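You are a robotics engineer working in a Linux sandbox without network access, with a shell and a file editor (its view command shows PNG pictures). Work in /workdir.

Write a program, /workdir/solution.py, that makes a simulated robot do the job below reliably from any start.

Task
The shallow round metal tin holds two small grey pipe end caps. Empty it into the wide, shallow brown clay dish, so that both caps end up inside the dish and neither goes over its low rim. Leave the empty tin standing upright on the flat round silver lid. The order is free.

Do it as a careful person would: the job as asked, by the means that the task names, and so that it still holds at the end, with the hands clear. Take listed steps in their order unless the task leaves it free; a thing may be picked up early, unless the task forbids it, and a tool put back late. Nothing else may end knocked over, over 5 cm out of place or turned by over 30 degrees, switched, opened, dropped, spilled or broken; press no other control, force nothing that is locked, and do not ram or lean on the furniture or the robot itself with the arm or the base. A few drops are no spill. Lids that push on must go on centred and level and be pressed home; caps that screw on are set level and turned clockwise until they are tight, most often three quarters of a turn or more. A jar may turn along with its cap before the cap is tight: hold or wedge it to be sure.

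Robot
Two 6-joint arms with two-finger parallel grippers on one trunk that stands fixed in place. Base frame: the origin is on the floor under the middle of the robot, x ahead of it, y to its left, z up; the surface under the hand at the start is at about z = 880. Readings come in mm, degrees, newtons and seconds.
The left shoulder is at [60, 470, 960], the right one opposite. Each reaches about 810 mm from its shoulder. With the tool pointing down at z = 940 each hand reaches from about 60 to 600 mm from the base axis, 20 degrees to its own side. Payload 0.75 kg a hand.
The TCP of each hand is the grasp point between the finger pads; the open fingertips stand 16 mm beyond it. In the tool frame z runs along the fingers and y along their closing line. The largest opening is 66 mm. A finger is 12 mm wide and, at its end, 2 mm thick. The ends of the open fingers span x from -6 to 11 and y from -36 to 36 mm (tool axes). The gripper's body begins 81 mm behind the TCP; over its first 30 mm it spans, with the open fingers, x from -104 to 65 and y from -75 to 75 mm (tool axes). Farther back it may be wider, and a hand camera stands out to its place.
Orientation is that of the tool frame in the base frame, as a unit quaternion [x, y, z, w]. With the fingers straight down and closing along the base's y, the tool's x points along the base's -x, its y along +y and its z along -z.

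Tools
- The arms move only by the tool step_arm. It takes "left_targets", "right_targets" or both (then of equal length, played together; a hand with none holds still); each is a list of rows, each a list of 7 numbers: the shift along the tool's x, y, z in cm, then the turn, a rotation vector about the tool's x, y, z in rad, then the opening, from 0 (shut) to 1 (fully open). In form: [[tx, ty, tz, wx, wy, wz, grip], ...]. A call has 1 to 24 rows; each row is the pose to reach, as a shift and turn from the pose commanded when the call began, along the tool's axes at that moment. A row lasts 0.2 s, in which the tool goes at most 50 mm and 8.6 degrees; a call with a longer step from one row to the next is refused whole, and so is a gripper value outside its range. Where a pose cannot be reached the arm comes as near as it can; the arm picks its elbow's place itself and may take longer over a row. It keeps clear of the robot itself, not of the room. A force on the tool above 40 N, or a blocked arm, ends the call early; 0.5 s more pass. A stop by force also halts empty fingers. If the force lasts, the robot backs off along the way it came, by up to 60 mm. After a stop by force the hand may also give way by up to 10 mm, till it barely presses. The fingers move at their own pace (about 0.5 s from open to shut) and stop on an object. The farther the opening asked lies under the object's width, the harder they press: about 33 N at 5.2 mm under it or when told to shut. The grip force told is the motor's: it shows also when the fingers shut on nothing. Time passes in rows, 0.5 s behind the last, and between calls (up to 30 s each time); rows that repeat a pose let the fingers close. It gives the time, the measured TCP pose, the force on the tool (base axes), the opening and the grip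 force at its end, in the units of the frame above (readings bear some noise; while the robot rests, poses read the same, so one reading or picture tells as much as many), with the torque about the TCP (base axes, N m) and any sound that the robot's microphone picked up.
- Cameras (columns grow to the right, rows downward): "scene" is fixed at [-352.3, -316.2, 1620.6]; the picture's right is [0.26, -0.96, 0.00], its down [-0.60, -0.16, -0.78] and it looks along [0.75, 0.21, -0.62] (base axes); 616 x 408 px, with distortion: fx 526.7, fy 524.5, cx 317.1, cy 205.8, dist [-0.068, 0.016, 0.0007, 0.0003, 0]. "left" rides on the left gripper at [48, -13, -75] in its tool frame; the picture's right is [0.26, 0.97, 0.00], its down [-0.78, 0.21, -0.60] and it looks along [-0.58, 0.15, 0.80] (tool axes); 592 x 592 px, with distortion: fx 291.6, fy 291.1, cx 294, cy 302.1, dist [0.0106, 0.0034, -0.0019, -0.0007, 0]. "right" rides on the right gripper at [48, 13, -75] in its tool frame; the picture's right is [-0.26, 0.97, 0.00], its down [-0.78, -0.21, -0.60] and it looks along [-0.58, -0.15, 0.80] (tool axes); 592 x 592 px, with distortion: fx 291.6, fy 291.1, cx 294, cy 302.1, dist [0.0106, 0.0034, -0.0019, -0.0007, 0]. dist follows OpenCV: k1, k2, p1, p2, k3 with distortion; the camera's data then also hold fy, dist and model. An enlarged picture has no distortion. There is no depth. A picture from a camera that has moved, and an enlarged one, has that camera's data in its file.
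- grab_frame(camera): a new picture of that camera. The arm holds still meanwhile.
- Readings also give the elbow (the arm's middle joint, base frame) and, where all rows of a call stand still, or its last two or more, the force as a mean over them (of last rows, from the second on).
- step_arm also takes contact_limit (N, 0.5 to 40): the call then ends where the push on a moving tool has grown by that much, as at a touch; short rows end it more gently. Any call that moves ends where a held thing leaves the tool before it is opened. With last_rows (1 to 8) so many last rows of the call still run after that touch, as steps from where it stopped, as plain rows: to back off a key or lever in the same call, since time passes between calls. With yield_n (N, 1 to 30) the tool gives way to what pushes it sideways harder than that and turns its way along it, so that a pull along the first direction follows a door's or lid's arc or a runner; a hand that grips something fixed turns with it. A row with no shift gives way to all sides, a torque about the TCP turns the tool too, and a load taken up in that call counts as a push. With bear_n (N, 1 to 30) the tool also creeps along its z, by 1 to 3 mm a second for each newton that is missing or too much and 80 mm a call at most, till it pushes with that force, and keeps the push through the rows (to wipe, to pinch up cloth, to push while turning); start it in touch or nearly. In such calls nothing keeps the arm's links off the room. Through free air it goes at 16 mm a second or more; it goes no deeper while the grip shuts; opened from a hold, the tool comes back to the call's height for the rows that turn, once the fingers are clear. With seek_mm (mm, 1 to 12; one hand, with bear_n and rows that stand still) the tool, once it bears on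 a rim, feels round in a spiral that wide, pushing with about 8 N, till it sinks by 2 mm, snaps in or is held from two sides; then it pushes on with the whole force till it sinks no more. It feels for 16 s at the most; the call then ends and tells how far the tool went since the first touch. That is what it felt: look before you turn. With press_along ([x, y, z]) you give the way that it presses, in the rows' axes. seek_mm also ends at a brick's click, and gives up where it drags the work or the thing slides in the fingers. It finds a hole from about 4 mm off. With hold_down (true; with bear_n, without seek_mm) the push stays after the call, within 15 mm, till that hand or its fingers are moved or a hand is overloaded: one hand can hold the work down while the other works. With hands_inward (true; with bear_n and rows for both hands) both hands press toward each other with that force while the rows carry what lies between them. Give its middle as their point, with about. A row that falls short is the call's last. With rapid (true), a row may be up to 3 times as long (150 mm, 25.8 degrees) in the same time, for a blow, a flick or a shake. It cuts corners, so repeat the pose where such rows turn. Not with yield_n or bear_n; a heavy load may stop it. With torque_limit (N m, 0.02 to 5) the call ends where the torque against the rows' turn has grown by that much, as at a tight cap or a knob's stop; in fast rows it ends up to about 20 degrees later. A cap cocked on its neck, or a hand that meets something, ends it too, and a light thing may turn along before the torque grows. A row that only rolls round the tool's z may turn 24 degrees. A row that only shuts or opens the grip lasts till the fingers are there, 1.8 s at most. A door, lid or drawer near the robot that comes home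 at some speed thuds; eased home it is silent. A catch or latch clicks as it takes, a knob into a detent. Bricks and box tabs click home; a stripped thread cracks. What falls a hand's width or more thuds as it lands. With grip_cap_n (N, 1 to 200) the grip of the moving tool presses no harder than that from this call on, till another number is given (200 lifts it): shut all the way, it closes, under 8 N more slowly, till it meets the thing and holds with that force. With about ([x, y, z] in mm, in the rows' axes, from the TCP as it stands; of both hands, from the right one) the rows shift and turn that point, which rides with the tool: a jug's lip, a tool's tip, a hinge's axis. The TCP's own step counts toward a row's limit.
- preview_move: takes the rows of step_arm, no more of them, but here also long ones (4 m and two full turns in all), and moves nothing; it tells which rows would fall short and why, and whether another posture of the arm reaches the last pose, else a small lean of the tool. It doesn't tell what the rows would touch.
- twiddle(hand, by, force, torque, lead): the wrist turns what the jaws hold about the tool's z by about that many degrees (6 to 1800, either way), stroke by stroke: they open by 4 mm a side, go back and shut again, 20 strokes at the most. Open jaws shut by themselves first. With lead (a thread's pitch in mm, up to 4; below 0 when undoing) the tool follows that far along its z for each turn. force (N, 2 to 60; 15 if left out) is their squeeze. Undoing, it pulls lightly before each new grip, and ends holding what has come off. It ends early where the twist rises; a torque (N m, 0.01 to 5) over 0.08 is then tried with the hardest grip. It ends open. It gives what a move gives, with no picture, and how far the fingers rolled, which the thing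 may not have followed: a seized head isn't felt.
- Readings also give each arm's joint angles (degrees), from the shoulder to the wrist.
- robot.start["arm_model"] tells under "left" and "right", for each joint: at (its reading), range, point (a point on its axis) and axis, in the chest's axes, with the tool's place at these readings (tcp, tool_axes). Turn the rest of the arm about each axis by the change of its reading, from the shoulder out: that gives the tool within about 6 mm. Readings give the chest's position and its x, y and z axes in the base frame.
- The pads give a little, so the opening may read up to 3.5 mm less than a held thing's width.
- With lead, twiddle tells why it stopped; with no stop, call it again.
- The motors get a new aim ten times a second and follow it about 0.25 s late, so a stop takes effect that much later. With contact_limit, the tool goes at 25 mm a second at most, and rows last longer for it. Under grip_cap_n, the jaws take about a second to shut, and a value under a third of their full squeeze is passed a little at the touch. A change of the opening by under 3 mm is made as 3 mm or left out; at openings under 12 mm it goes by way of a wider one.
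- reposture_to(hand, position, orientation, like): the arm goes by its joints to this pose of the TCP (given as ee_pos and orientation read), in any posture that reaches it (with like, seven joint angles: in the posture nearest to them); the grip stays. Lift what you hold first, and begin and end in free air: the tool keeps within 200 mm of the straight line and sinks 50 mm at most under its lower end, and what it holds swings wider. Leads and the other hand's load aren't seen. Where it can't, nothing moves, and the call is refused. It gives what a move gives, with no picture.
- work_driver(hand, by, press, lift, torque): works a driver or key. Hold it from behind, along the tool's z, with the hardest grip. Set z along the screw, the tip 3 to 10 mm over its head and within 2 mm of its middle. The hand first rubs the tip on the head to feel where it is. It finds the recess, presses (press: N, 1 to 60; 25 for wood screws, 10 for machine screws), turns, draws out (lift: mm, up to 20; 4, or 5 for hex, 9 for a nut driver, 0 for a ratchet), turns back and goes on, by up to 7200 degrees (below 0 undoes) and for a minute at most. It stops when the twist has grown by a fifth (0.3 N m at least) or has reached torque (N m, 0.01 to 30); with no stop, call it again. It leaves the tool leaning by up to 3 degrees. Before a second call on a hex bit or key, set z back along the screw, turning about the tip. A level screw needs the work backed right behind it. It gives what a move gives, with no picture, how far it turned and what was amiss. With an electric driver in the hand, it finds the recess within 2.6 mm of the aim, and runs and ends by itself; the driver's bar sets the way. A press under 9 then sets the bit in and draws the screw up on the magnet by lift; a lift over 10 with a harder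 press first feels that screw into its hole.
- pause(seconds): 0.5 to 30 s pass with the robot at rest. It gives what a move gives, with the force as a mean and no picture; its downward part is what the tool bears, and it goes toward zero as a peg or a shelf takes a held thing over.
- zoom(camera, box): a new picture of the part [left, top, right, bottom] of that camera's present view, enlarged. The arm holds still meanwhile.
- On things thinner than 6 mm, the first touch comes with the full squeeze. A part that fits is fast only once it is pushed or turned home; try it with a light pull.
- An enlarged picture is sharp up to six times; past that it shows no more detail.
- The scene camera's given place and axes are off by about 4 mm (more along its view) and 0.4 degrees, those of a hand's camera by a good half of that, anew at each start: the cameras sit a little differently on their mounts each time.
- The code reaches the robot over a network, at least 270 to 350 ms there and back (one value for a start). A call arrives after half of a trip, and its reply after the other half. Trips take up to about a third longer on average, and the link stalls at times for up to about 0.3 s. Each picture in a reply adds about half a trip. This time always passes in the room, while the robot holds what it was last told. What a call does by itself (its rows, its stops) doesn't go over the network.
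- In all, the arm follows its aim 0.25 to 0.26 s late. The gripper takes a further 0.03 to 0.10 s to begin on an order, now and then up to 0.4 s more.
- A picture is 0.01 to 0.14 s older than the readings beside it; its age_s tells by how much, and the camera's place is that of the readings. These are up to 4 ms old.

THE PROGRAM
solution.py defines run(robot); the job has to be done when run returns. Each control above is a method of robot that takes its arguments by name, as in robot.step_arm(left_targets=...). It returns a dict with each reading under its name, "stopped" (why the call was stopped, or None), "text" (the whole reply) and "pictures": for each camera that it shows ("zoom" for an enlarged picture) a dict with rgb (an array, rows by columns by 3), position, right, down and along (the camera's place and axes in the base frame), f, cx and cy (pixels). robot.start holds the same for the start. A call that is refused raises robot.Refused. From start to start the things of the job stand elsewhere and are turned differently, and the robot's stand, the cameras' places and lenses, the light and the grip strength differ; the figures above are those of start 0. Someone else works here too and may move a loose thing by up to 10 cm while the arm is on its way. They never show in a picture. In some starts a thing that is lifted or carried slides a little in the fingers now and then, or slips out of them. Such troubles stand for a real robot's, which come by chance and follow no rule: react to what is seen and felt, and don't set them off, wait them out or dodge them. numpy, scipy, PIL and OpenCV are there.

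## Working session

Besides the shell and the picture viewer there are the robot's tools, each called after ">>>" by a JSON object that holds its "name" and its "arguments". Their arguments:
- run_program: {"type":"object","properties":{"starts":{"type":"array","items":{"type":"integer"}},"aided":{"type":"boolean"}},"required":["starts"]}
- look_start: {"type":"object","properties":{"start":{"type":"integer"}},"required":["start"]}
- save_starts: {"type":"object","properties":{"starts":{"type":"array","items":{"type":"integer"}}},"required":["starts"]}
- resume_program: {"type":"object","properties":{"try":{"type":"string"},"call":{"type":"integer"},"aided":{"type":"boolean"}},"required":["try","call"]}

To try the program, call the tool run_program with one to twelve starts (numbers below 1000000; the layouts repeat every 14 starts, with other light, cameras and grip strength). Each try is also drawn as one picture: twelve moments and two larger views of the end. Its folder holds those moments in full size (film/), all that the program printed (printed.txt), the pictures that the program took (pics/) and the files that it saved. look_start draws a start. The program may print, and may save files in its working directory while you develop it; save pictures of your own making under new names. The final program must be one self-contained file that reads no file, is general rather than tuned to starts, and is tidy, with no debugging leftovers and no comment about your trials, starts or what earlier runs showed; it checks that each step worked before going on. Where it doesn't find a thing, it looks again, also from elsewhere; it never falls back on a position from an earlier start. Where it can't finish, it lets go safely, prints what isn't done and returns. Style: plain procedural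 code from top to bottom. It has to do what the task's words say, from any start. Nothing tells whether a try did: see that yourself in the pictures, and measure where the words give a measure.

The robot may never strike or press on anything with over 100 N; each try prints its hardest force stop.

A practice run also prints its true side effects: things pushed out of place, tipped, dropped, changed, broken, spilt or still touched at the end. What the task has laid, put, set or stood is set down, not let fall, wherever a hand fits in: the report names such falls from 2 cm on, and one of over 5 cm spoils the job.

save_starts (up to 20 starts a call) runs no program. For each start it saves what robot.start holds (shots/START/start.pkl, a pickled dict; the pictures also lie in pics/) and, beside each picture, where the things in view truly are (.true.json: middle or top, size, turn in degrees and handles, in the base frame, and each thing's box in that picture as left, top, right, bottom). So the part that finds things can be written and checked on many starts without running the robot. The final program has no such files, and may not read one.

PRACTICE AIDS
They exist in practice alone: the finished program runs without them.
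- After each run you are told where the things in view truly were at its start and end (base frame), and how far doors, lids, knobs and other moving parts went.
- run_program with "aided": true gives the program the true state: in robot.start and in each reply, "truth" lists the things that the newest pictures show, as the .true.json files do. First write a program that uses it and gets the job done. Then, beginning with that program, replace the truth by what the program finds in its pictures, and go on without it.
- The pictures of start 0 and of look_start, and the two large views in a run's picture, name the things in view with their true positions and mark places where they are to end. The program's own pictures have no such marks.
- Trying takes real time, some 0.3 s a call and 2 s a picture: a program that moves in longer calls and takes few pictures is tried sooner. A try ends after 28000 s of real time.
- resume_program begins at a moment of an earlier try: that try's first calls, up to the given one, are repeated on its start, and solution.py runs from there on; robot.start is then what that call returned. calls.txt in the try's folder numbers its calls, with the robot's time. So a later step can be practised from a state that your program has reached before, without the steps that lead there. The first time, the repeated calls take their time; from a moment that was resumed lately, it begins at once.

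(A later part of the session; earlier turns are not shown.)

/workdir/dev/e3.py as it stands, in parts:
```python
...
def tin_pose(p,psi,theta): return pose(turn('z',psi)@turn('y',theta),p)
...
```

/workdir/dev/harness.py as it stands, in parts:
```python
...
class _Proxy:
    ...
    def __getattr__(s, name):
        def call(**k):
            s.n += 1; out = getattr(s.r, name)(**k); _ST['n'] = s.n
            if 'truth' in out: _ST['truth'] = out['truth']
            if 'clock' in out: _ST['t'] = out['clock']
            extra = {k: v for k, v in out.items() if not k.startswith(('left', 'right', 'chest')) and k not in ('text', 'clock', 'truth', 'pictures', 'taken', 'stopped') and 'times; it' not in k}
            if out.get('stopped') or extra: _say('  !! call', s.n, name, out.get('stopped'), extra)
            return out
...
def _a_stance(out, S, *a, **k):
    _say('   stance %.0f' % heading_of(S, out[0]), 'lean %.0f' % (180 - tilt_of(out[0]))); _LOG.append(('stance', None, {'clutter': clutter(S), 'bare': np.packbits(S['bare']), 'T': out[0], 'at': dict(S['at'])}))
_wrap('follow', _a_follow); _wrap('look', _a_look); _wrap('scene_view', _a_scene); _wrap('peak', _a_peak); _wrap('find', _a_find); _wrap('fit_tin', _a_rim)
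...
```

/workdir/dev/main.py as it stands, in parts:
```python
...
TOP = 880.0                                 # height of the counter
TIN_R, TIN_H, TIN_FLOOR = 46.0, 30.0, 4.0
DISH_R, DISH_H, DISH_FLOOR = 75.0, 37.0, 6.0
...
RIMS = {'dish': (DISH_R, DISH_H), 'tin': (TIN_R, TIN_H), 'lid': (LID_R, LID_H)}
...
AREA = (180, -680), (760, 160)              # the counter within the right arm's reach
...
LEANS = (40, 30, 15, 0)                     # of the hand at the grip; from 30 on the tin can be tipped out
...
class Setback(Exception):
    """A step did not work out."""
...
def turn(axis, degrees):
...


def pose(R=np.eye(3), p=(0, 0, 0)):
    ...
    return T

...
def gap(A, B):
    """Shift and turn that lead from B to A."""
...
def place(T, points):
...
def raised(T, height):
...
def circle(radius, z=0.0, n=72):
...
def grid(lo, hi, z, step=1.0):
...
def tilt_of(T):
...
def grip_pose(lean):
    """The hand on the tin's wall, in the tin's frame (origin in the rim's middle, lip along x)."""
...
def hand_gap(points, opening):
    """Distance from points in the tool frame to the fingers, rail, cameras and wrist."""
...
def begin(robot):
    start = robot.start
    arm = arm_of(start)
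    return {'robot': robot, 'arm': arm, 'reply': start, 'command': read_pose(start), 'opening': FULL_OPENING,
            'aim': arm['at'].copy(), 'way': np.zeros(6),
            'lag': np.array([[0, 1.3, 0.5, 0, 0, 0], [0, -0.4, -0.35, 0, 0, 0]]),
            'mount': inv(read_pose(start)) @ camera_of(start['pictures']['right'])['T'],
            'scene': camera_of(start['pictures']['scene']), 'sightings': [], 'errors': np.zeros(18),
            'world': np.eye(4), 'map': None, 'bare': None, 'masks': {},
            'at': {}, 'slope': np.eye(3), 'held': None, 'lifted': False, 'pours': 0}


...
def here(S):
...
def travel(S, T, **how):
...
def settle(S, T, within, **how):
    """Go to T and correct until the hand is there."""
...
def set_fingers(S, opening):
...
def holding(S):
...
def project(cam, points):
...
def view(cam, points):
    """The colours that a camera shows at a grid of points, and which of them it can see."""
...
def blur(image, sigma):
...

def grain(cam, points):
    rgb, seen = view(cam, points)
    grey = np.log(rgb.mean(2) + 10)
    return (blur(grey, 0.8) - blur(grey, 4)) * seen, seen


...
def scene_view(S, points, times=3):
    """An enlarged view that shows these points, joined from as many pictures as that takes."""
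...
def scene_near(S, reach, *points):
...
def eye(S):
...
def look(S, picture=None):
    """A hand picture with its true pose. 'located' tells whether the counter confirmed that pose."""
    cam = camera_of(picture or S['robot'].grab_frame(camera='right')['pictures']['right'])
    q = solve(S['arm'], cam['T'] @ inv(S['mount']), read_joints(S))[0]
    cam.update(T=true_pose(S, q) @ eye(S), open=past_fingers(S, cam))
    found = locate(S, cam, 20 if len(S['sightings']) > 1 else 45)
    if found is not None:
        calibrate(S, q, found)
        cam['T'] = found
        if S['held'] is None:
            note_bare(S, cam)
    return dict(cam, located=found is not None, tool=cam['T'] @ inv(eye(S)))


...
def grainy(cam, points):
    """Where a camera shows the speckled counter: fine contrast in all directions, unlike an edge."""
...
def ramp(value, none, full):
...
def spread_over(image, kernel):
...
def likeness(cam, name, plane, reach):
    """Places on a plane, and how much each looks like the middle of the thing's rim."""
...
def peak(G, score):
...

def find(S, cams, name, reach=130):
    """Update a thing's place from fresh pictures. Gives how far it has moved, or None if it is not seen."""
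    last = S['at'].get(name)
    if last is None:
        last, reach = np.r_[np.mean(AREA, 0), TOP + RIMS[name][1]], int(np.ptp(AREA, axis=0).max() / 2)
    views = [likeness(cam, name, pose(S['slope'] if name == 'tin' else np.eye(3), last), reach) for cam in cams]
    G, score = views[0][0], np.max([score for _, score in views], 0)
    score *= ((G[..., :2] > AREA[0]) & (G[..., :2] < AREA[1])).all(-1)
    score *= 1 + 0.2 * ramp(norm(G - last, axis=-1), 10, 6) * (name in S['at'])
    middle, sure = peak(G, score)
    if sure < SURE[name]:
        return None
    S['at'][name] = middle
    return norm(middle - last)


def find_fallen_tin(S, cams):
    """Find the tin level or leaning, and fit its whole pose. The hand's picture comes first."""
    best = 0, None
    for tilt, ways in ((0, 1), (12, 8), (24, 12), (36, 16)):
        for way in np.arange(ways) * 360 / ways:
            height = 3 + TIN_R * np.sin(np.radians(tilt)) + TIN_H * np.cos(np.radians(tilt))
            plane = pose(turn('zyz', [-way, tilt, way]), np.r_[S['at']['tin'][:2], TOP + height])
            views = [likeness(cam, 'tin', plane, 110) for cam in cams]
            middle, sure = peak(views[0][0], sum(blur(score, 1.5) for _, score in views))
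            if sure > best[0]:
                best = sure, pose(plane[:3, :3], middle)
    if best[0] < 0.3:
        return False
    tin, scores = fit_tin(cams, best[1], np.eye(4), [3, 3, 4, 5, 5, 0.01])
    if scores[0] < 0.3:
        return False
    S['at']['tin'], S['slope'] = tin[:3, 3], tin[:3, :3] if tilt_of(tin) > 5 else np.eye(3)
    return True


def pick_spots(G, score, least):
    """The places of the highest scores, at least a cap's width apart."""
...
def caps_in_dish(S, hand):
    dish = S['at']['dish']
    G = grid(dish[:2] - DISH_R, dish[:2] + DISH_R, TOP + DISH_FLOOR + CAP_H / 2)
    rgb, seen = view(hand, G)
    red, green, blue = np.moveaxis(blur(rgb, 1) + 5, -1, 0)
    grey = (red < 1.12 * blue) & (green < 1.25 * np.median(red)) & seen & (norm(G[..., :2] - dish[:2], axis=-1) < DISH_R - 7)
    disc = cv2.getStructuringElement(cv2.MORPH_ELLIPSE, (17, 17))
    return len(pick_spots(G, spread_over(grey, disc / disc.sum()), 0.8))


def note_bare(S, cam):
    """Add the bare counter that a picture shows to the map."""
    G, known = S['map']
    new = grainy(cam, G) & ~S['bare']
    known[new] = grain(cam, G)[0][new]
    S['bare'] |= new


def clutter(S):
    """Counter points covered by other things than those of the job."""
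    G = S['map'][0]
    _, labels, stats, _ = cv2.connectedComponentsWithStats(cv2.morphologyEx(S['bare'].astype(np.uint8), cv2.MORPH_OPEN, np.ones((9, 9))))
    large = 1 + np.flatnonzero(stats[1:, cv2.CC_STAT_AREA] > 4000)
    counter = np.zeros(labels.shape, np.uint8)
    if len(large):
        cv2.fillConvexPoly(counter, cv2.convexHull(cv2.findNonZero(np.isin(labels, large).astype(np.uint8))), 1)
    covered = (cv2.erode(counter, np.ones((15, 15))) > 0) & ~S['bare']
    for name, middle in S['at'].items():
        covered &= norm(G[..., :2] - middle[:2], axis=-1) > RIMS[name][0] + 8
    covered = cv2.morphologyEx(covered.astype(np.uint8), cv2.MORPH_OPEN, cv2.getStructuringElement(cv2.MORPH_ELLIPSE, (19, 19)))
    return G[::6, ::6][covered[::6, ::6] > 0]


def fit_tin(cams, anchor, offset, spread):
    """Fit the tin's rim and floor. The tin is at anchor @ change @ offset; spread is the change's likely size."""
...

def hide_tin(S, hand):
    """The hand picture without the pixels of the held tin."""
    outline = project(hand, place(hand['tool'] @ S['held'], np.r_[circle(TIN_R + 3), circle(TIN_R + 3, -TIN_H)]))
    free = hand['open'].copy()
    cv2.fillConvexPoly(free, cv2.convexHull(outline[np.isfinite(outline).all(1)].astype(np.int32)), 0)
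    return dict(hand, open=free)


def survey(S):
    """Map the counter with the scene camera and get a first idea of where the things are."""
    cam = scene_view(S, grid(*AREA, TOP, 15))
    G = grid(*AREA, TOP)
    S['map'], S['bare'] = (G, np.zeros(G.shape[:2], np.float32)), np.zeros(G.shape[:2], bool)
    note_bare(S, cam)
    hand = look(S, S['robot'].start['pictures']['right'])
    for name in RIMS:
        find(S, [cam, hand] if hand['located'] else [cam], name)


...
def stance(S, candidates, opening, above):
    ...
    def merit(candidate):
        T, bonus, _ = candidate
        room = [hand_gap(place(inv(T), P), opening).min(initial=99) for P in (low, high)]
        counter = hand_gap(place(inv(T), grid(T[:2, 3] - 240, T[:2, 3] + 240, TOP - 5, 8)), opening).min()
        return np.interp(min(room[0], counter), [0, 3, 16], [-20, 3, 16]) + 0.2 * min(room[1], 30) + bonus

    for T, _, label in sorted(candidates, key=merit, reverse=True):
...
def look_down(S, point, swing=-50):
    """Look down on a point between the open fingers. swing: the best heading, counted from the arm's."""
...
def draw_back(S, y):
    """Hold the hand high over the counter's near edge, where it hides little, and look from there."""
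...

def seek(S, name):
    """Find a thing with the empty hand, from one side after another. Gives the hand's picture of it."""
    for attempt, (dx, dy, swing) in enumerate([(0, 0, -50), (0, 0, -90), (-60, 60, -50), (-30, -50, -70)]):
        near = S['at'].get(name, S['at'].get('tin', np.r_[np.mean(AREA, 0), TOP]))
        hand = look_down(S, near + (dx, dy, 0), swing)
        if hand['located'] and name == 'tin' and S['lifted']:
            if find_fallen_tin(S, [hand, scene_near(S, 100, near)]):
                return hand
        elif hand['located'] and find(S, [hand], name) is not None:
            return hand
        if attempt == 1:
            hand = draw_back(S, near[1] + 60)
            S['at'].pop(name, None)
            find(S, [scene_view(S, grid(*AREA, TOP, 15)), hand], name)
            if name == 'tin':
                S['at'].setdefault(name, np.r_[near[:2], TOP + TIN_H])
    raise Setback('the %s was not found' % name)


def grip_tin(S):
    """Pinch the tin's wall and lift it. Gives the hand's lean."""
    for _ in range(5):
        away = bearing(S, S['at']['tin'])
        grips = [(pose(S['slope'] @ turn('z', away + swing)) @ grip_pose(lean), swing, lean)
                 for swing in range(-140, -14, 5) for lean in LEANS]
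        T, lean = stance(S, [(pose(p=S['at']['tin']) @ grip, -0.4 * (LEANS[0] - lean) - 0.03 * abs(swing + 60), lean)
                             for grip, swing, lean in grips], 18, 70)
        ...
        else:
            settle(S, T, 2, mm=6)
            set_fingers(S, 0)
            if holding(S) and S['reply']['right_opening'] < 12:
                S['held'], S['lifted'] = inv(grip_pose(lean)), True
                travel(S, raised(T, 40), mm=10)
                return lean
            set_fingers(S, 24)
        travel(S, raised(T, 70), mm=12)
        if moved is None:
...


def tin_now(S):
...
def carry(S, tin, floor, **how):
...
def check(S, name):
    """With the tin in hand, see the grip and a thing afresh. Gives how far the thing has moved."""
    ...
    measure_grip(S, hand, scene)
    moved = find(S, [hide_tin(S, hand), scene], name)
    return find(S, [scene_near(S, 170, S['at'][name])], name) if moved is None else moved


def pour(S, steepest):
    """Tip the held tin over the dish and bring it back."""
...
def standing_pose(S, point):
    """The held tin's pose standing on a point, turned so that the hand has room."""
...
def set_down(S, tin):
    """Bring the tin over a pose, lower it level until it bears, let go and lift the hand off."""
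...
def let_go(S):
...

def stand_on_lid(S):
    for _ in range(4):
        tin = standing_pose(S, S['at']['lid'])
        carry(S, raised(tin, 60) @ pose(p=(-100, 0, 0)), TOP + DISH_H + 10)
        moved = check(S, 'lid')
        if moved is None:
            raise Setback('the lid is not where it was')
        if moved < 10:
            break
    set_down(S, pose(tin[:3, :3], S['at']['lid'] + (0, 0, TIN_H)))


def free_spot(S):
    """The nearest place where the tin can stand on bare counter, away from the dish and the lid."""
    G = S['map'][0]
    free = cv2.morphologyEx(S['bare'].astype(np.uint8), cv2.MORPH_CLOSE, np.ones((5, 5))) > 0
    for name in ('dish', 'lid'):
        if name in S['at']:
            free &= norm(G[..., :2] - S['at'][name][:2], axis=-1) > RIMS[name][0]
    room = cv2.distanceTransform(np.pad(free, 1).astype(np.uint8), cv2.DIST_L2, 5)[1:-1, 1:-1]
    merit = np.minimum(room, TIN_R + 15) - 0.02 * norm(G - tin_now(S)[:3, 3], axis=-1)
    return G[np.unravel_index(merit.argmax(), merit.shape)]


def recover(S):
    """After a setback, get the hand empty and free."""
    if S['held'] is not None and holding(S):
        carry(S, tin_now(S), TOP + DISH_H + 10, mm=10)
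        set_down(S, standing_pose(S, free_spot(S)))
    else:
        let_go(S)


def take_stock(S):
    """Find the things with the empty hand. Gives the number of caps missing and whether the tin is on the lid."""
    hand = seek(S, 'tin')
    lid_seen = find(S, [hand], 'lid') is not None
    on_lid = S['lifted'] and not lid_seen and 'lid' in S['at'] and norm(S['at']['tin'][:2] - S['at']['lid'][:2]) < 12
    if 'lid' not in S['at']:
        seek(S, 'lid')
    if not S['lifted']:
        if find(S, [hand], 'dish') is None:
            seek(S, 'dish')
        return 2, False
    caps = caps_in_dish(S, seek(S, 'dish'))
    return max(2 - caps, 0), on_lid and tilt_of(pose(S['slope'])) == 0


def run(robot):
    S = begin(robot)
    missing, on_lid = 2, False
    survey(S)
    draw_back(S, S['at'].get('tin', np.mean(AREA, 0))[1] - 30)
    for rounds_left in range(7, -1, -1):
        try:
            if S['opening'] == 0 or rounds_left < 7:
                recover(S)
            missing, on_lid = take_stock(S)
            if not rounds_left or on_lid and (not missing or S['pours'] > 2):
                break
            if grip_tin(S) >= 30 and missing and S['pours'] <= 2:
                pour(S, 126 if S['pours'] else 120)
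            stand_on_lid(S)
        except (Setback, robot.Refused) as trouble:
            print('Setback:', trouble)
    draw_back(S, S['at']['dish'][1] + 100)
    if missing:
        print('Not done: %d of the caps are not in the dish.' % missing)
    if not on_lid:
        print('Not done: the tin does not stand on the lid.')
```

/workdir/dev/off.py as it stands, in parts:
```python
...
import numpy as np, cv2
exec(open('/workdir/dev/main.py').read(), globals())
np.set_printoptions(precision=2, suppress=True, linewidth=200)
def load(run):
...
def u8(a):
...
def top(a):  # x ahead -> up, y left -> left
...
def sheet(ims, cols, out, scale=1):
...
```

View /tmp/v.png

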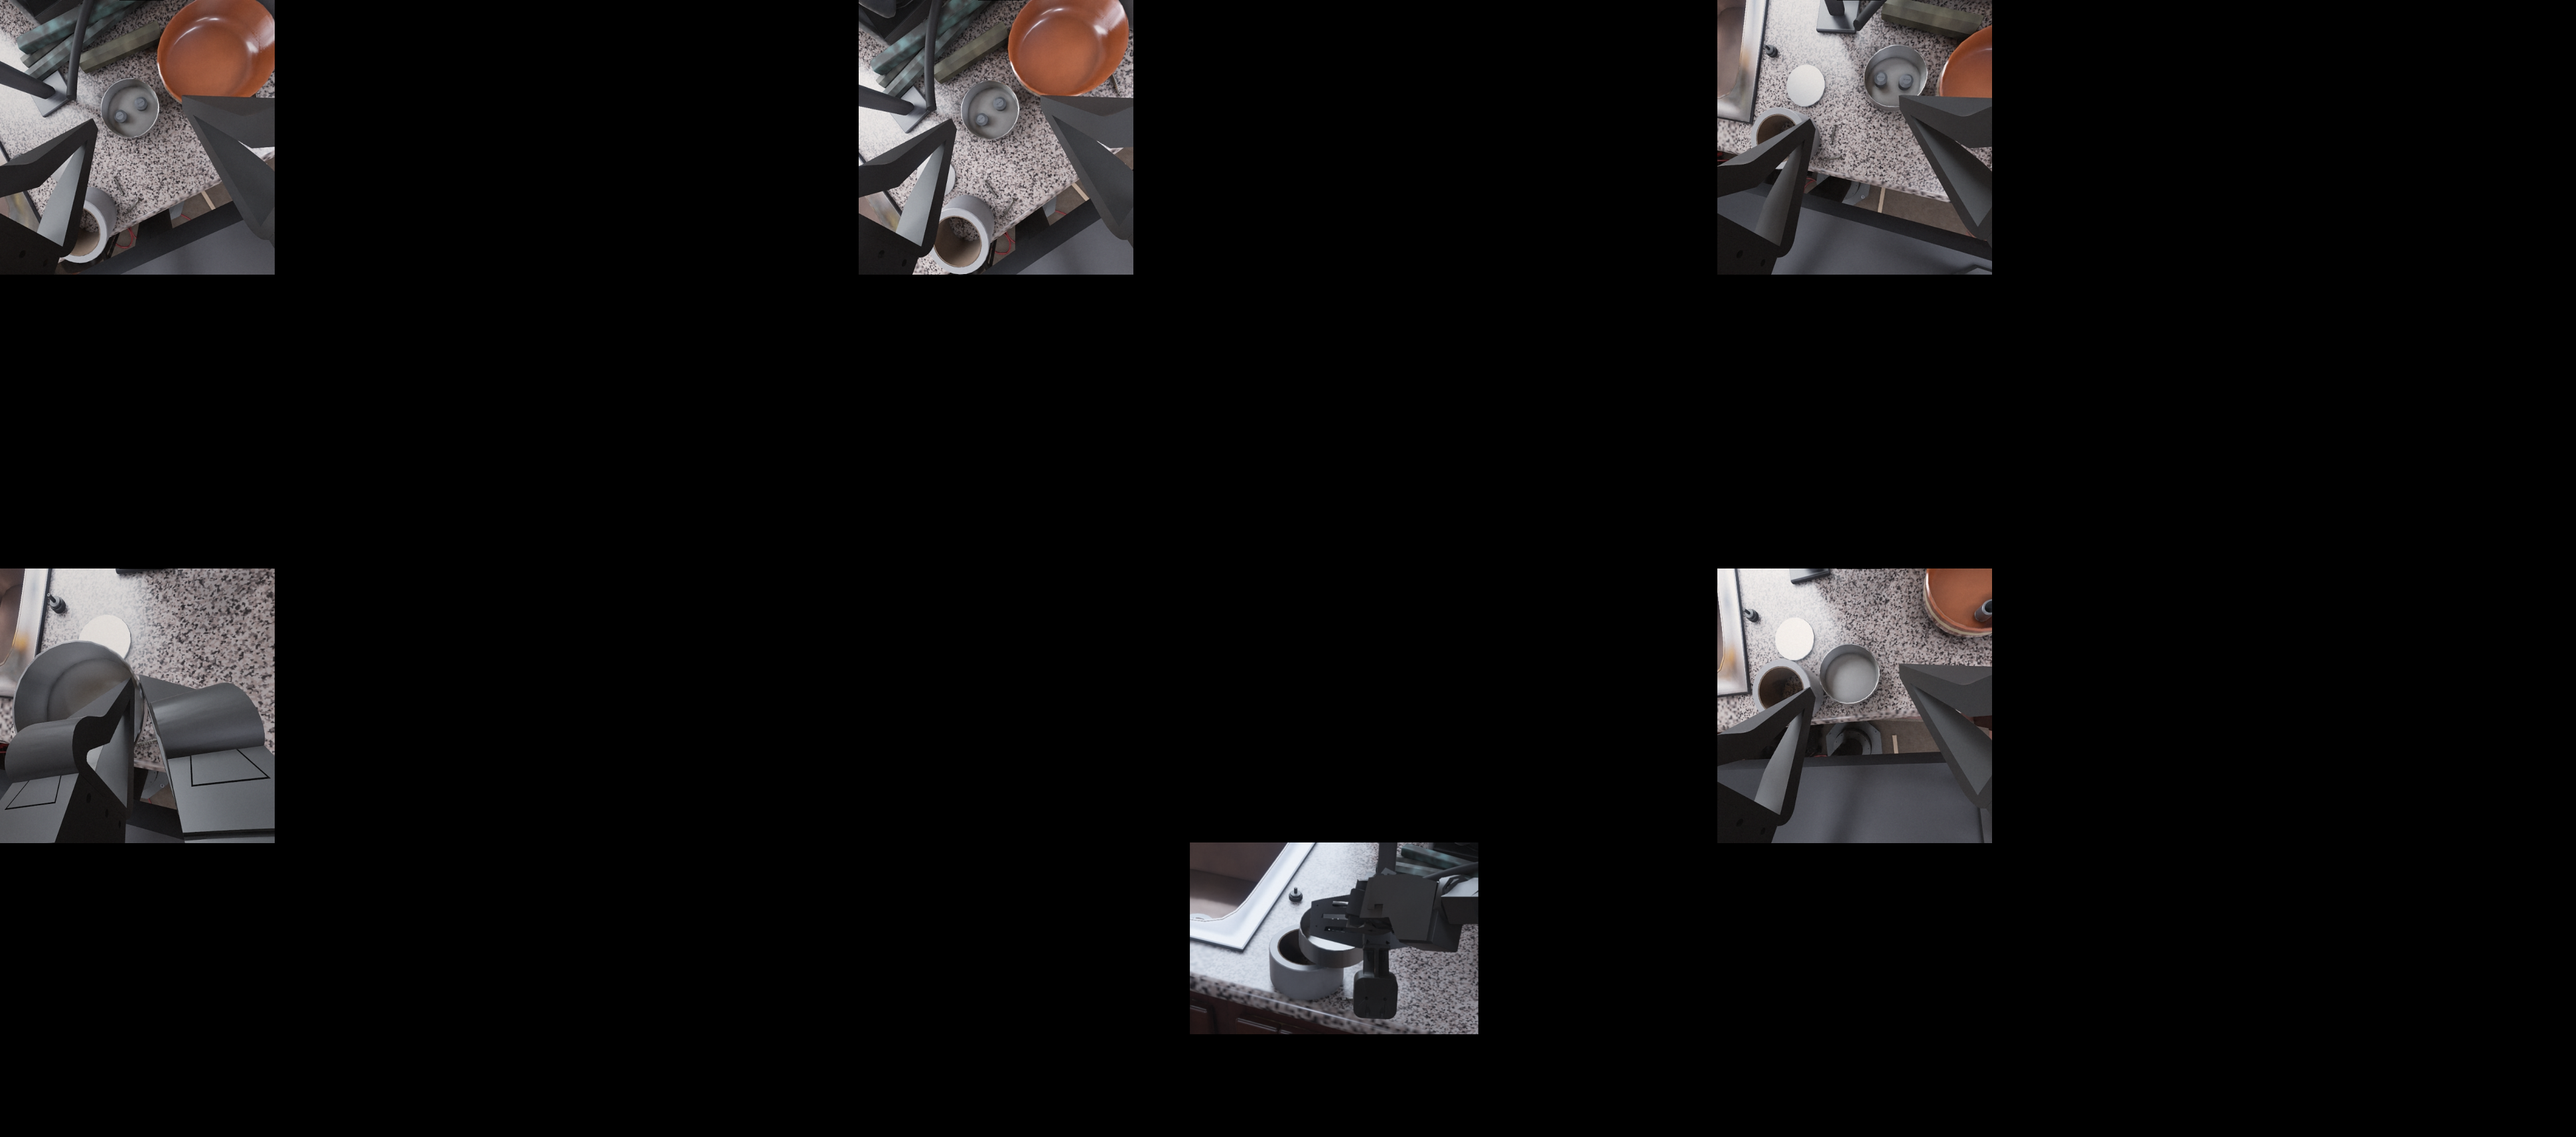

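```bash
cd /workdir
cat > dev/v1.py <<'E'
import sys
exec(open('/workdir/dev/off.py').read())
L=load(sys.argv[1]); ids=[int(a) for a in sys.argv[3:]]
def im(i):
    c=L[i][1]; ys,xs=np.nonzero(c['open']>0.5)
    if L[i][0]=='look': return c['rgb']
    a=c['rgb'][ys.min():ys.max(),xs.min():xs.max()]; k=592/max(a.shape[:2]); return cv2.resize(a,None,fx=k,fy=k,interpolation=cv2.INTER_AREA)
sheet([im(i) for i in ids], min(len(ids),4 if len(ids)!=6 else 3), '/tmp/v.png', float(sys.argv[2]))
E
cat > dev/b1.py <<'E'
import sys
exec(open('/workdir/dev/off.py').read())
G=grid(*AREA,TOP)
def disc(n): return cv2.getStructuringElement(cv2.MORPH_ELLIPSE,(n,n))
ims=[]
for run in sys.argv[1:]:
    L=load(run)
    cams=[L[0][1]]+[c for k,c,i in L if k=='look' and c['located'] and i['held'] is None][:5]
    rgb,_=view(cams[0],G)
    A=np.zeros(G.shape[:2],bool); B=A.copy(); C=A.copy(); texs=[]
    for c in cams:
        g=grainy(c,G); A|=g
        B|=cv2.erode(cv2.morphologyEx(g.astype(np.uint8),cv2.MORPH_CLOSE,disc(5)),disc(9))>0
        t,seen=grain(c,G)
        t=np.tanh(t/np.maximum(np.sqrt(blur(t*t,3)),0.012))
        for u in texs:
            C|=blur(t*u,4)>0.24
        texs.append(t)
    for M in (A,B,C):
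        ims.append(top(rgb*0.7+M[...,None]*np.array([0,70,0]))[130:540,:680])
sheet(ims,3,'/tmp/v.png',0.72)
E
ls runs | tr '\n' ' '; python dev/b1.py 011_start4 011_start19 008_start16 008_start27
```

```text
002_start4 003_start1 003_start4 004_start4 005_start4 006_start1 006_start10 006_start4 006_start7 007_start14 007_start15 007_start16 007_start17 007_start19 007_start20 007_start22 007_start23 008_start15 008_start16 008_start23 008_start25 008_start26 008_start27 008_start35 008_start38 008_start40 008_start43 009_start38 010_start38 011_start19 011_start4 
```

View /tmp/v.png

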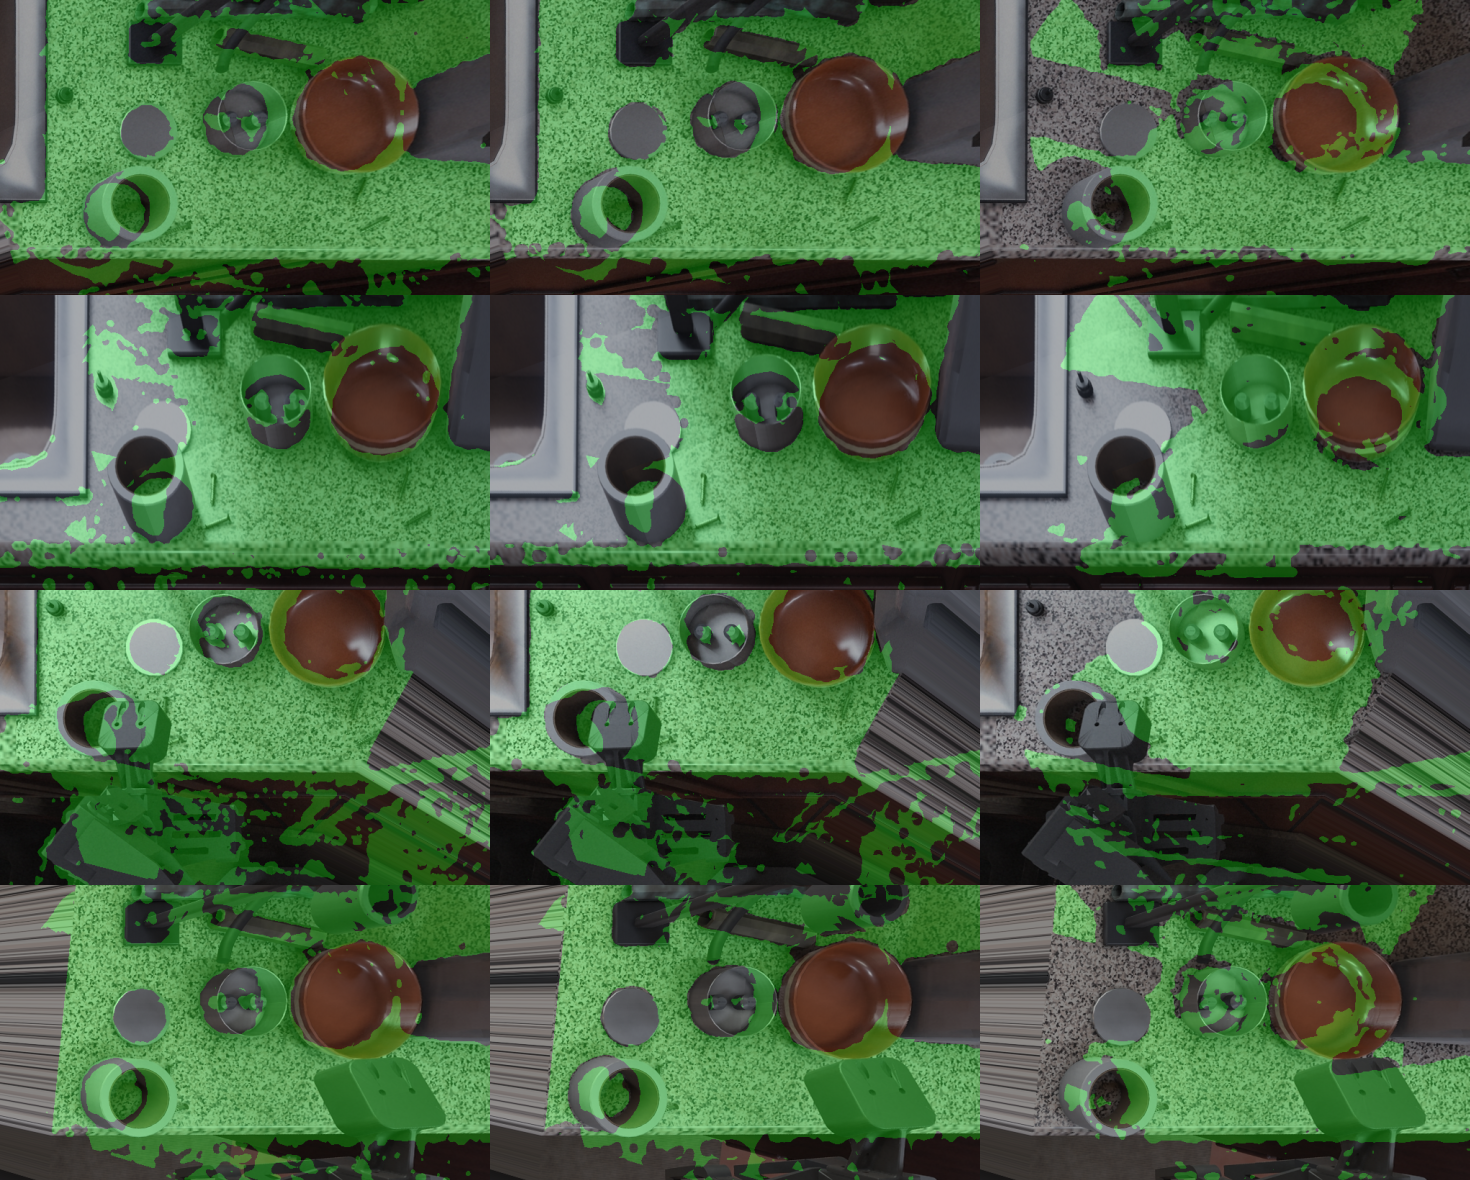

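```bash
cd /workdir && cp dev/main.py dev/main_011.py && cat > /tmp/p.py <<'E'
import re
s=open('/workdir/dev/main.py').read()
def rep(a,b,n=1):
    global s
    assert s.count(a)==n,(s.count(a),a)
    s=s.replace(a,b)
def func(name,new):
    global s
    m=re.search(r'^def %s\(.*?(?=^\n\n(?:def |# ---)|\Z)'%name,s,re.S|re.M); assert m,name
    s=s[:m.start()]+new.strip('\n')+'\n'+s[m.end():]
rep("'at': {}, 'slope'", "'blocked': [], 'at': {}, 'slope'")
rep('''def grain(cam, points):''','''def disc(width):
    return cv2.getStructuringElement(cv2.MORPH_ELLIPSE, (width, width))


def grain(cam, points):''')
rep("    score *= 1 + 0.2 * ramp(norm(G - last, axis=-1), 10, 6) * (name in S['at'])\n",
    "    score *= 1 + ramp(norm(G - last, axis=-1), 10, 5) * (name in S['at'])      # a glimpse will do at the known place\n")
rep('''    disc = cv2.getStructuringElement(cv2.MORPH_ELLIPSE, (17, 17))
    return len(pick_spots(G, spread_over(grey, disc / disc.sum()), 0.8))''','''    return len(pick_spots(G, spread_over(grey, disc(17) / disc(17).sum()), 0.8))''')
func('find_fallen_tin','''
def find_fallen_tin(S, cams):
    """Find the tin level or leaning, and fit its whole pose. The hand's picture comes first."""
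    best = 0, None
    for tilt, ways in ((0, 1), (12, 8), (24, 12), (36, 16)):
        for way in np.arange(ways) * 360 / ways:
            height = 3 + TIN_R * np.sin(np.radians(tilt)) + TIN_H * np.cos(np.radians(tilt))
            plane = pose(turn('zyz', [-way, tilt, way]), np.r_[S['at']['tin'][:2], TOP + height])
            views = [likeness(cam, 'tin', plane, 110) for cam in cams]
            middle, sure = peak(views[0][0], sum(blur(score, 1.5) for _, score in views))
            if sure > best[0]:
                best = sure, pose(plane[:3, :3], middle)
        if best[0] > 0.3:
            tin, scores = fit_tin(cams, best[1], np.eye(4), [3, 3, 4, 5, 5, 0.01])
            if scores[0] > (0.35 if tilt == 36 else 0.7):
                S['at']['tin'], S['slope'] = tin[:3, 3], tin[:3, :3] if tilt_of(tin) > 5 else np.eye(3)
                return True
    return False
''')
func('note_bare','''
def note_bare(S, cam):
    """Add the bare counter that a picture shows to the map."""
    G, known = S['map']
    speckled = grainy(cam, G)
    new = speckled & (known == 0)
    known[new] = grain(cam, G)[0][new]
    S['bare'] |= cv2.erode(cv2.morphologyEx(speckled.astype(np.uint8), cv2.MORPH_CLOSE, disc(5)), disc(9))
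''')
func('clutter','''
def clutter(S):
    """Counter points covered by other things than those of the job."""
    G = S['map'][0]
    _, labels, stats, _ = cv2.connectedComponentsWithStats(cv2.morphologyEx(S['bare'], cv2.MORPH_OPEN, disc(11)))
    free = (labels > 0) & (stats[labels, cv2.CC_STAT_AREA] > 4000)
    counter = np.zeros_like(S['bare'])
    if free.any():
        cv2.fillConvexPoly(counter, cv2.convexHull(cv2.findNonZero(free.astype(np.uint8))), 1)
    covered = cv2.erode(counter, disc(15)) * ~free
    for name, middle in S['at'].items():
        covered *= norm(G[..., :2] - middle[:2], axis=-1) > RIMS[name][0] + 20
    return G[::6, ::6][cv2.morphologyEx(covered, cv2.MORPH_OPEN, disc(23))[::6, ::6] > 0]
''')
func('hide_tin','''
def hide_tin(cam, tin):
    """A picture without the pixels of the tin at that pose."""
    outline = project(cam, place(tin, np.r_[circle(TIN_R + 3), circle(TIN_R + 3, -TIN_H)]))
    outline = outline[np.isfinite(outline).all(1)].astype(np.int32)
    free = cam['open'].copy()
    if len(outline):
        cv2.fillConvexPoly(free, cv2.convexHull(outline), 0)
    return dict(cam, open=free)
''')
rep("np.zeros(G.shape[:2], np.float32)), np.zeros(G.shape[:2], bool)","np.zeros(G.shape[:2], np.float32)), np.zeros(G.shape[:2], np.uint8)")
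rep('''        room = [hand_gap(place(inv(T), P), opening).min(initial=99) for P in (low, high)]
        counter = hand_gap(place(inv(T), grid(T[:2, 3] - 240, T[:2, 3] + 240, TOP - 5, 8)), opening).min()
        return np.interp(min(room[0], counter), [0, 3, 16], [-20, 3, 16]) + 0.2 * min(room[1], 30) + bonus
''','''        room = [-2 * np.log(np.exp(-hand_gap(place(inv(T), P), opening) / 2).sum() + 1e-9) for P in (low, high)]
        counter = hand_gap(place(inv(T), grid(T[:2, 3] - 240, T[:2, 3] + 240, TOP - 5, 8)), opening).min()
        failures = sum(norm(gap(T, other)) < 30 for other in S['blocked'])
        return (np.interp(room[0], [-15, 2, 16], [-45, 2, 16]) + 0.2 * min(room[1], 30)
                + np.interp(counter, [0, 12], [-60, 0]) - 25 * failures + bonus)
''')
func('seek','''
def seek(S, name):
    """Find a thing with the empty hand, from one side after another. Gives the hand's picture of it."""
    for attempt, (dx, dy, swing) in enumerate([(0, 0, -50), (-50, 80, -40), (0, 0, -90), (-50, -50, -70), (-50, 170, -40)]):
        near = S['at'].get(name, S['at'].get('tin', np.r_[np.mean(AREA, 0), TOP]))
        hand = look_down(S, near + (dx, dy, 0), swing)
        if hand['located'] and name == 'tin' and S['lifted']:
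            if find_fallen_tin(S, [hand, scene_near(S, 100, near)]):
                return hand
        elif hand['located'] and find(S, [hand], name) is not None:
            return hand
        if attempt == 1:
            hand = draw_back(S, near[1] + 60)
            find(S, [scene_view(S, grid(*AREA, TOP, 15)), hand], name, 400)
    raise Setback('the %s was not found' % name)
''')
rep('''    views = [likeness(cam, name, pose(S['slope'] if name == 'tin' else np.eye(3), last), reach) for cam in cams]
''','''    if name != 'tin' and 'tin' in S['at']:
        cams = [hide_tin(cam, tin_pose(S)) for cam in cams]
    views = [likeness(cam, name, pose(S['slope'] if name == 'tin' else np.eye(3), last), reach) for cam in cams]
''')
rep('''def find(S, cams, name, reach=130):''','''def tin_pose(S):
    return pose(S['slope'], S['at']['tin']) if S['held'] is None else here(S) @ S['held']


def find(S, cams, name, reach=130):''')
rep('''def grip_tin(S):
    """Pinch the tin's wall and lift it. Gives the hand's lean."""''','''def grip_tin(S, best_lean):
    """Pinch the tin's wall and lift it. Gives the hand's lean."""''')
rep("-0.4 * (LEANS[0] - lean) - 0.03","-0.4 * abs(best_lean - lean) - 0.03")
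rep('''            settle(S, T, 2, mm=6)
            set_fingers(S, 0)
            if holding(S) and S['reply']['right_opening'] < 12:
                S['held'], S['lifted'] = inv(grip_pose(lean)), True
                travel(S, raised(T, 40), mm=10)
                return lean
            set_fingers(S, 24)
''','''            travel(S, T, mm=6, free=False)
            if here(S)[2, 3] < T[2, 3] + 6:
                settle(S, T, 2)
                set_fingers(S, 0)
                if holding(S) and S['reply']['right_opening'] < 12:
                    S['held'], S['lifted'] = inv(grip_pose(lean)), True
                    travel(S, raised(T, 40), mm=10)
                    return lean
                set_fingers(S, 24)
            S['blocked'].append(T)
''')
rep("    moved = find(S, [hide_tin(S, hand), scene], name)\n","    moved = find(S, [hand, scene], name)\n")
func('stand_on_lid','''
def stand_on_lid(S):
    """See the lid past the tilted tin, then set the tin down there. Gives whether the lid was seen."""
    for back, side, height in ((55, 50, 85), (85, 20, 120), (55, 50, 85), (85, 20, 120)):
        tin = standing_pose(S, S['at']['lid'])
        carry(S, tin @ pose(turn('y', 30), (-back, -side, height)), TOP + DISH_H + 10)
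        moved = check(S, 'lid')
        if moved is not None and moved < 10:
            break
    set_down(S, standing_pose(S, S['at']['lid']))
    return moved is not None
''')
func('free_spot','''
def free_spot(S):
    """The nearest place where the tin can stand on bare counter, away from the dish."""
    G = S['map'][0]
    free = S['bare'] * (norm(G[..., :2] - S['at']['dish'][:2], axis=-1) > DISH_R)
    room = cv2.distanceTransform(np.pad(free, 1), cv2.DIST_L2, 5)[1:-1, 1:-1]
    merit = np.minimum(room, TIN_R + 15) - 0.02 * norm(G - tin_now(S)[:3, 3], axis=-1)
    return G[np.unravel_index(merit.argmax(), merit.shape)]
''')
func('recover','''
def recover(S):
    """Get the hand empty and free. A held tin is stood on the lid or else on the counter."""
    for spot in (lambda: S['at']['lid'], lambda: free_spot(S)):
        try:
            if S['held'] is not None and holding(S):
                carry(S, tin_now(S), TOP + DISH_H + 10, mm=10)
                set_down(S, standing_pose(S, spot()))
        except Setback as trouble:
            print('Setback:', trouble)
    if S['opening'] == 0 or here(S)[2, 3] < TOP + 90:
        let_go(S)
''')
func('take_stock','''
def take_stock(S):
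    """Find the things with the empty hand. Gives the number of caps missing and whether the tin is on the lid."""
    hand = seek(S, 'tin')
    lid_seen = find(S, [hand], 'lid') is not None
    if 'lid' not in S['at']:
        seek(S, 'lid')
    if not S['lifted']:
        if find(S, [hand], 'dish') is None:
            seek(S, 'dish')
        return 2, False
    caps = caps_in_dish(S, seek(S, 'dish'))
    lid_seen = find(S, [scene_near(S, 130, S['at']['lid'])], 'lid') is not None or lid_seen
    on_lid = not lid_seen and norm(S['at']['tin'][:2] - S['at']['lid'][:2]) < 15 and tilt_of(tin_pose(S)) < 5
    return max(2 - caps, 0), on_lid
''')
func('run','''
def run(robot):
    S = begin(robot)
    missing, on_lid = 2, False
    survey(S)
    for rounds_left in range(6, -1, -1):
        try:
            recover(S)
            if not S['lifted']:
                draw_back(S, S['at'].get('tin', np.mean(AREA, 0))[1] - 30)
            missing, on_lid = take_stock(S)
            to_pour = missing and S['pours'] < 3
            if not rounds_left or on_lid and not to_pour:
                draw_back(S, S['at']['dish'][1] + 100)
                break
            if grip_tin(S, 40 if to_pour else 15) >= 30 and to_pour:
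                pour(S, 126 if S['pours'] else 120)
            stand_on_lid(S)
        except (Setback, robot.Refused) as trouble:
            print('Setback:', trouble)
    if missing:
        print('Not done: %d of the caps are not in the dish.' % missing)
    if not on_lid:
        print('Not done: the tin does not stand on the lid.')
''')
rep('''    """See the lid past the tilted tin, then set the tin down there. Gives whether the lid was seen."""''','''    """See the lid past the tilted tin, then set the tin down there."""''')
rep("    return moved is not None\n","")
open('/workdir/dev/main.py','w').write(s)
h=open('/workdir/dev/harness.py').read()
h=h.replace("'taken', 'stopped')","'taken', 'stopped', 'stops so far')").replace("np.packbits(S['bare'])","np.packbits(S['bare'] > 0)")
open('/workdir/dev/harness.py','w').write(h)
E
python /tmp/p.py && cat > dev/b2.py <<'E'
import sys
exec(open('/workdir/dev/off.py').read())
G=grid(*AREA,TOP)
ims=[]
for run in sys.argv[1:]:
    L=load(run)
    cams=[L[0][1]]+[c for k,c,i in L if k=='look' and c['located'] and i['held'] is None][:5]
    rgb,_=view(cams[0],G)
    S={'map':(G,np.zeros(G.shape[:2],np.float32)),'bare':np.zeros(G.shape[:2],np.uint8),'at':[i for k,c,i in L if i.get('held') is not None][0]['at']}
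    for c in cams: note_bare(S,c)
    im=np.ascontiguousarray(u8(rgb*0.7+S['bare'][...,None]*np.array([0,50,0])))
    for p in clutter(S): cv2.circle(im,(int(p[0]-AREA[0][0]),int(p[1]-AREA[0][1])),2,(255,0,0),-1)
    ims.append(top(im)[:,:760])
sheet(ims,4,'/tmp/v.png',0.48)
E
python dev/b2.py 011_start4 011_start19 008_start16 008_start27 008_start15 008_start23 008_start25 008_start26 008_start35 008_start38 008_start40 007_start14
```

```text
(no output)
```

View /tmp/v.png

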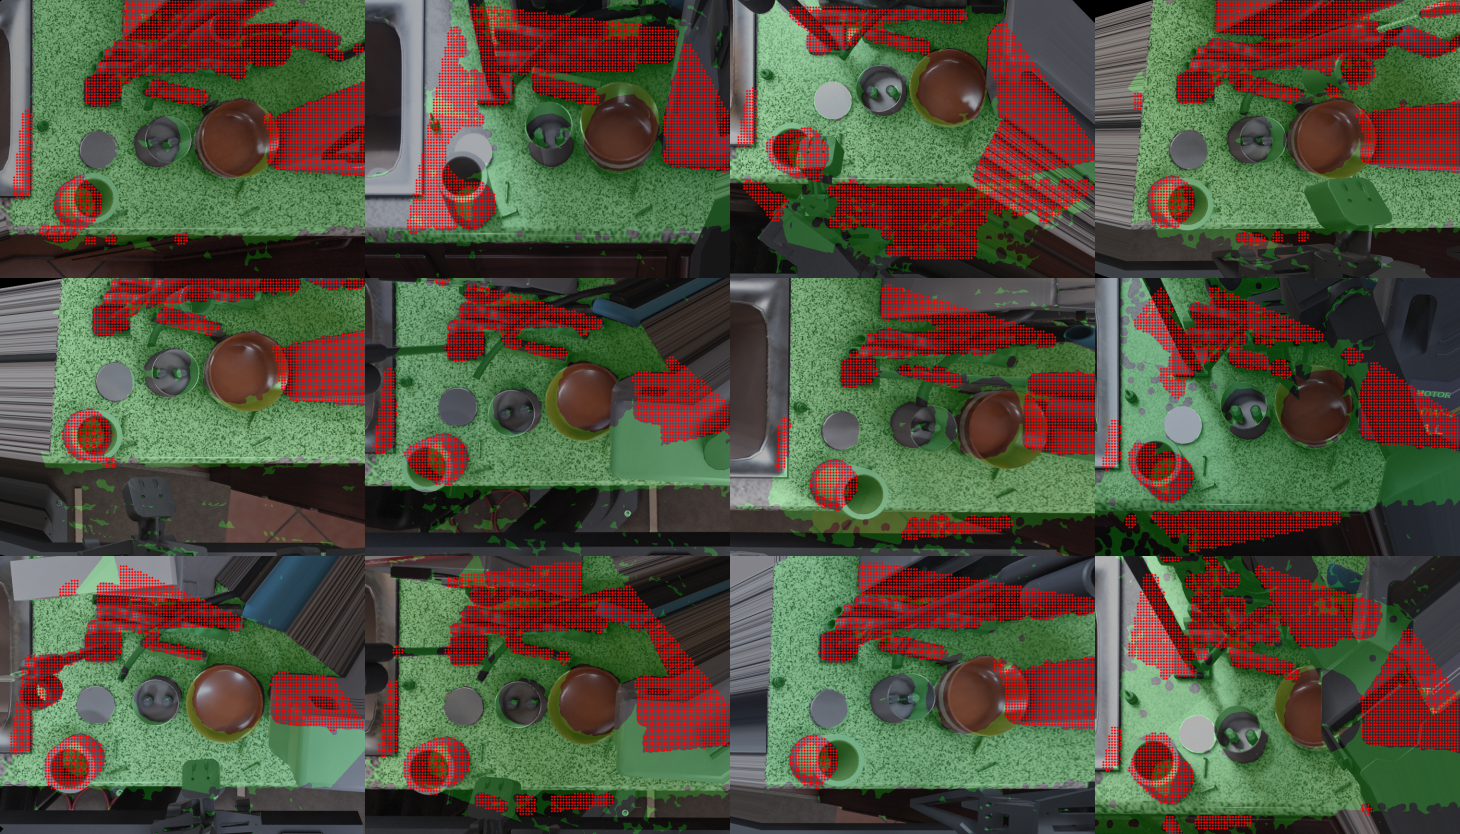

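```bash
cd /workdir && cat > dev/ed.py <<'E'
import re
s=open('/workdir/dev/main.py').read()
def rep(a,b,n=1):
    global s
    assert s.count(a)==n,(s.count(a),a)
    s=s.replace(a,b)
def func(name,new):
    global s
    m=re.search(r'^def %s\(.*?(?=^\n\n(?:def |# ---)|\Z)'%name,s,re.S|re.M); assert m,name
    if new.strip(): s=s[:m.start()]+new.strip('\n')+'\n'+s[m.end():]
    else: s=s[:m.start()]+s[m.end()+2:]
def save():
    compile(s,'main','exec')
    open('/workdir/dev/main.py','w').write(s)
    open('/workdir/solution.py','w').write(s+open('/workdir/dev/harness.py').read())
E
cat > /tmp/p.py <<'E'
exec(open('/workdir/dev/ed.py').read())
rep('''    counter = np.zeros_like(S['bare'])
    if free.any():
        cv2.fillConvexPoly(counter, cv2.convexHull(cv2.findNonZero(free.astype(np.uint8))), 1)
''','''    counter = cv2.morphologyEx(free.astype(np.uint8), cv2.MORPH_OPEN, disc(51))
    if counter.any():
        cv2.fillConvexPoly(counter, cv2.convexHull(cv2.findNonZero(counter)), 1)
''')
rep("cv2.erode(counter, disc(15)) * ~free","counter * ~free")
save()
E
python /tmp/p.py
```

```text
(no output)
```

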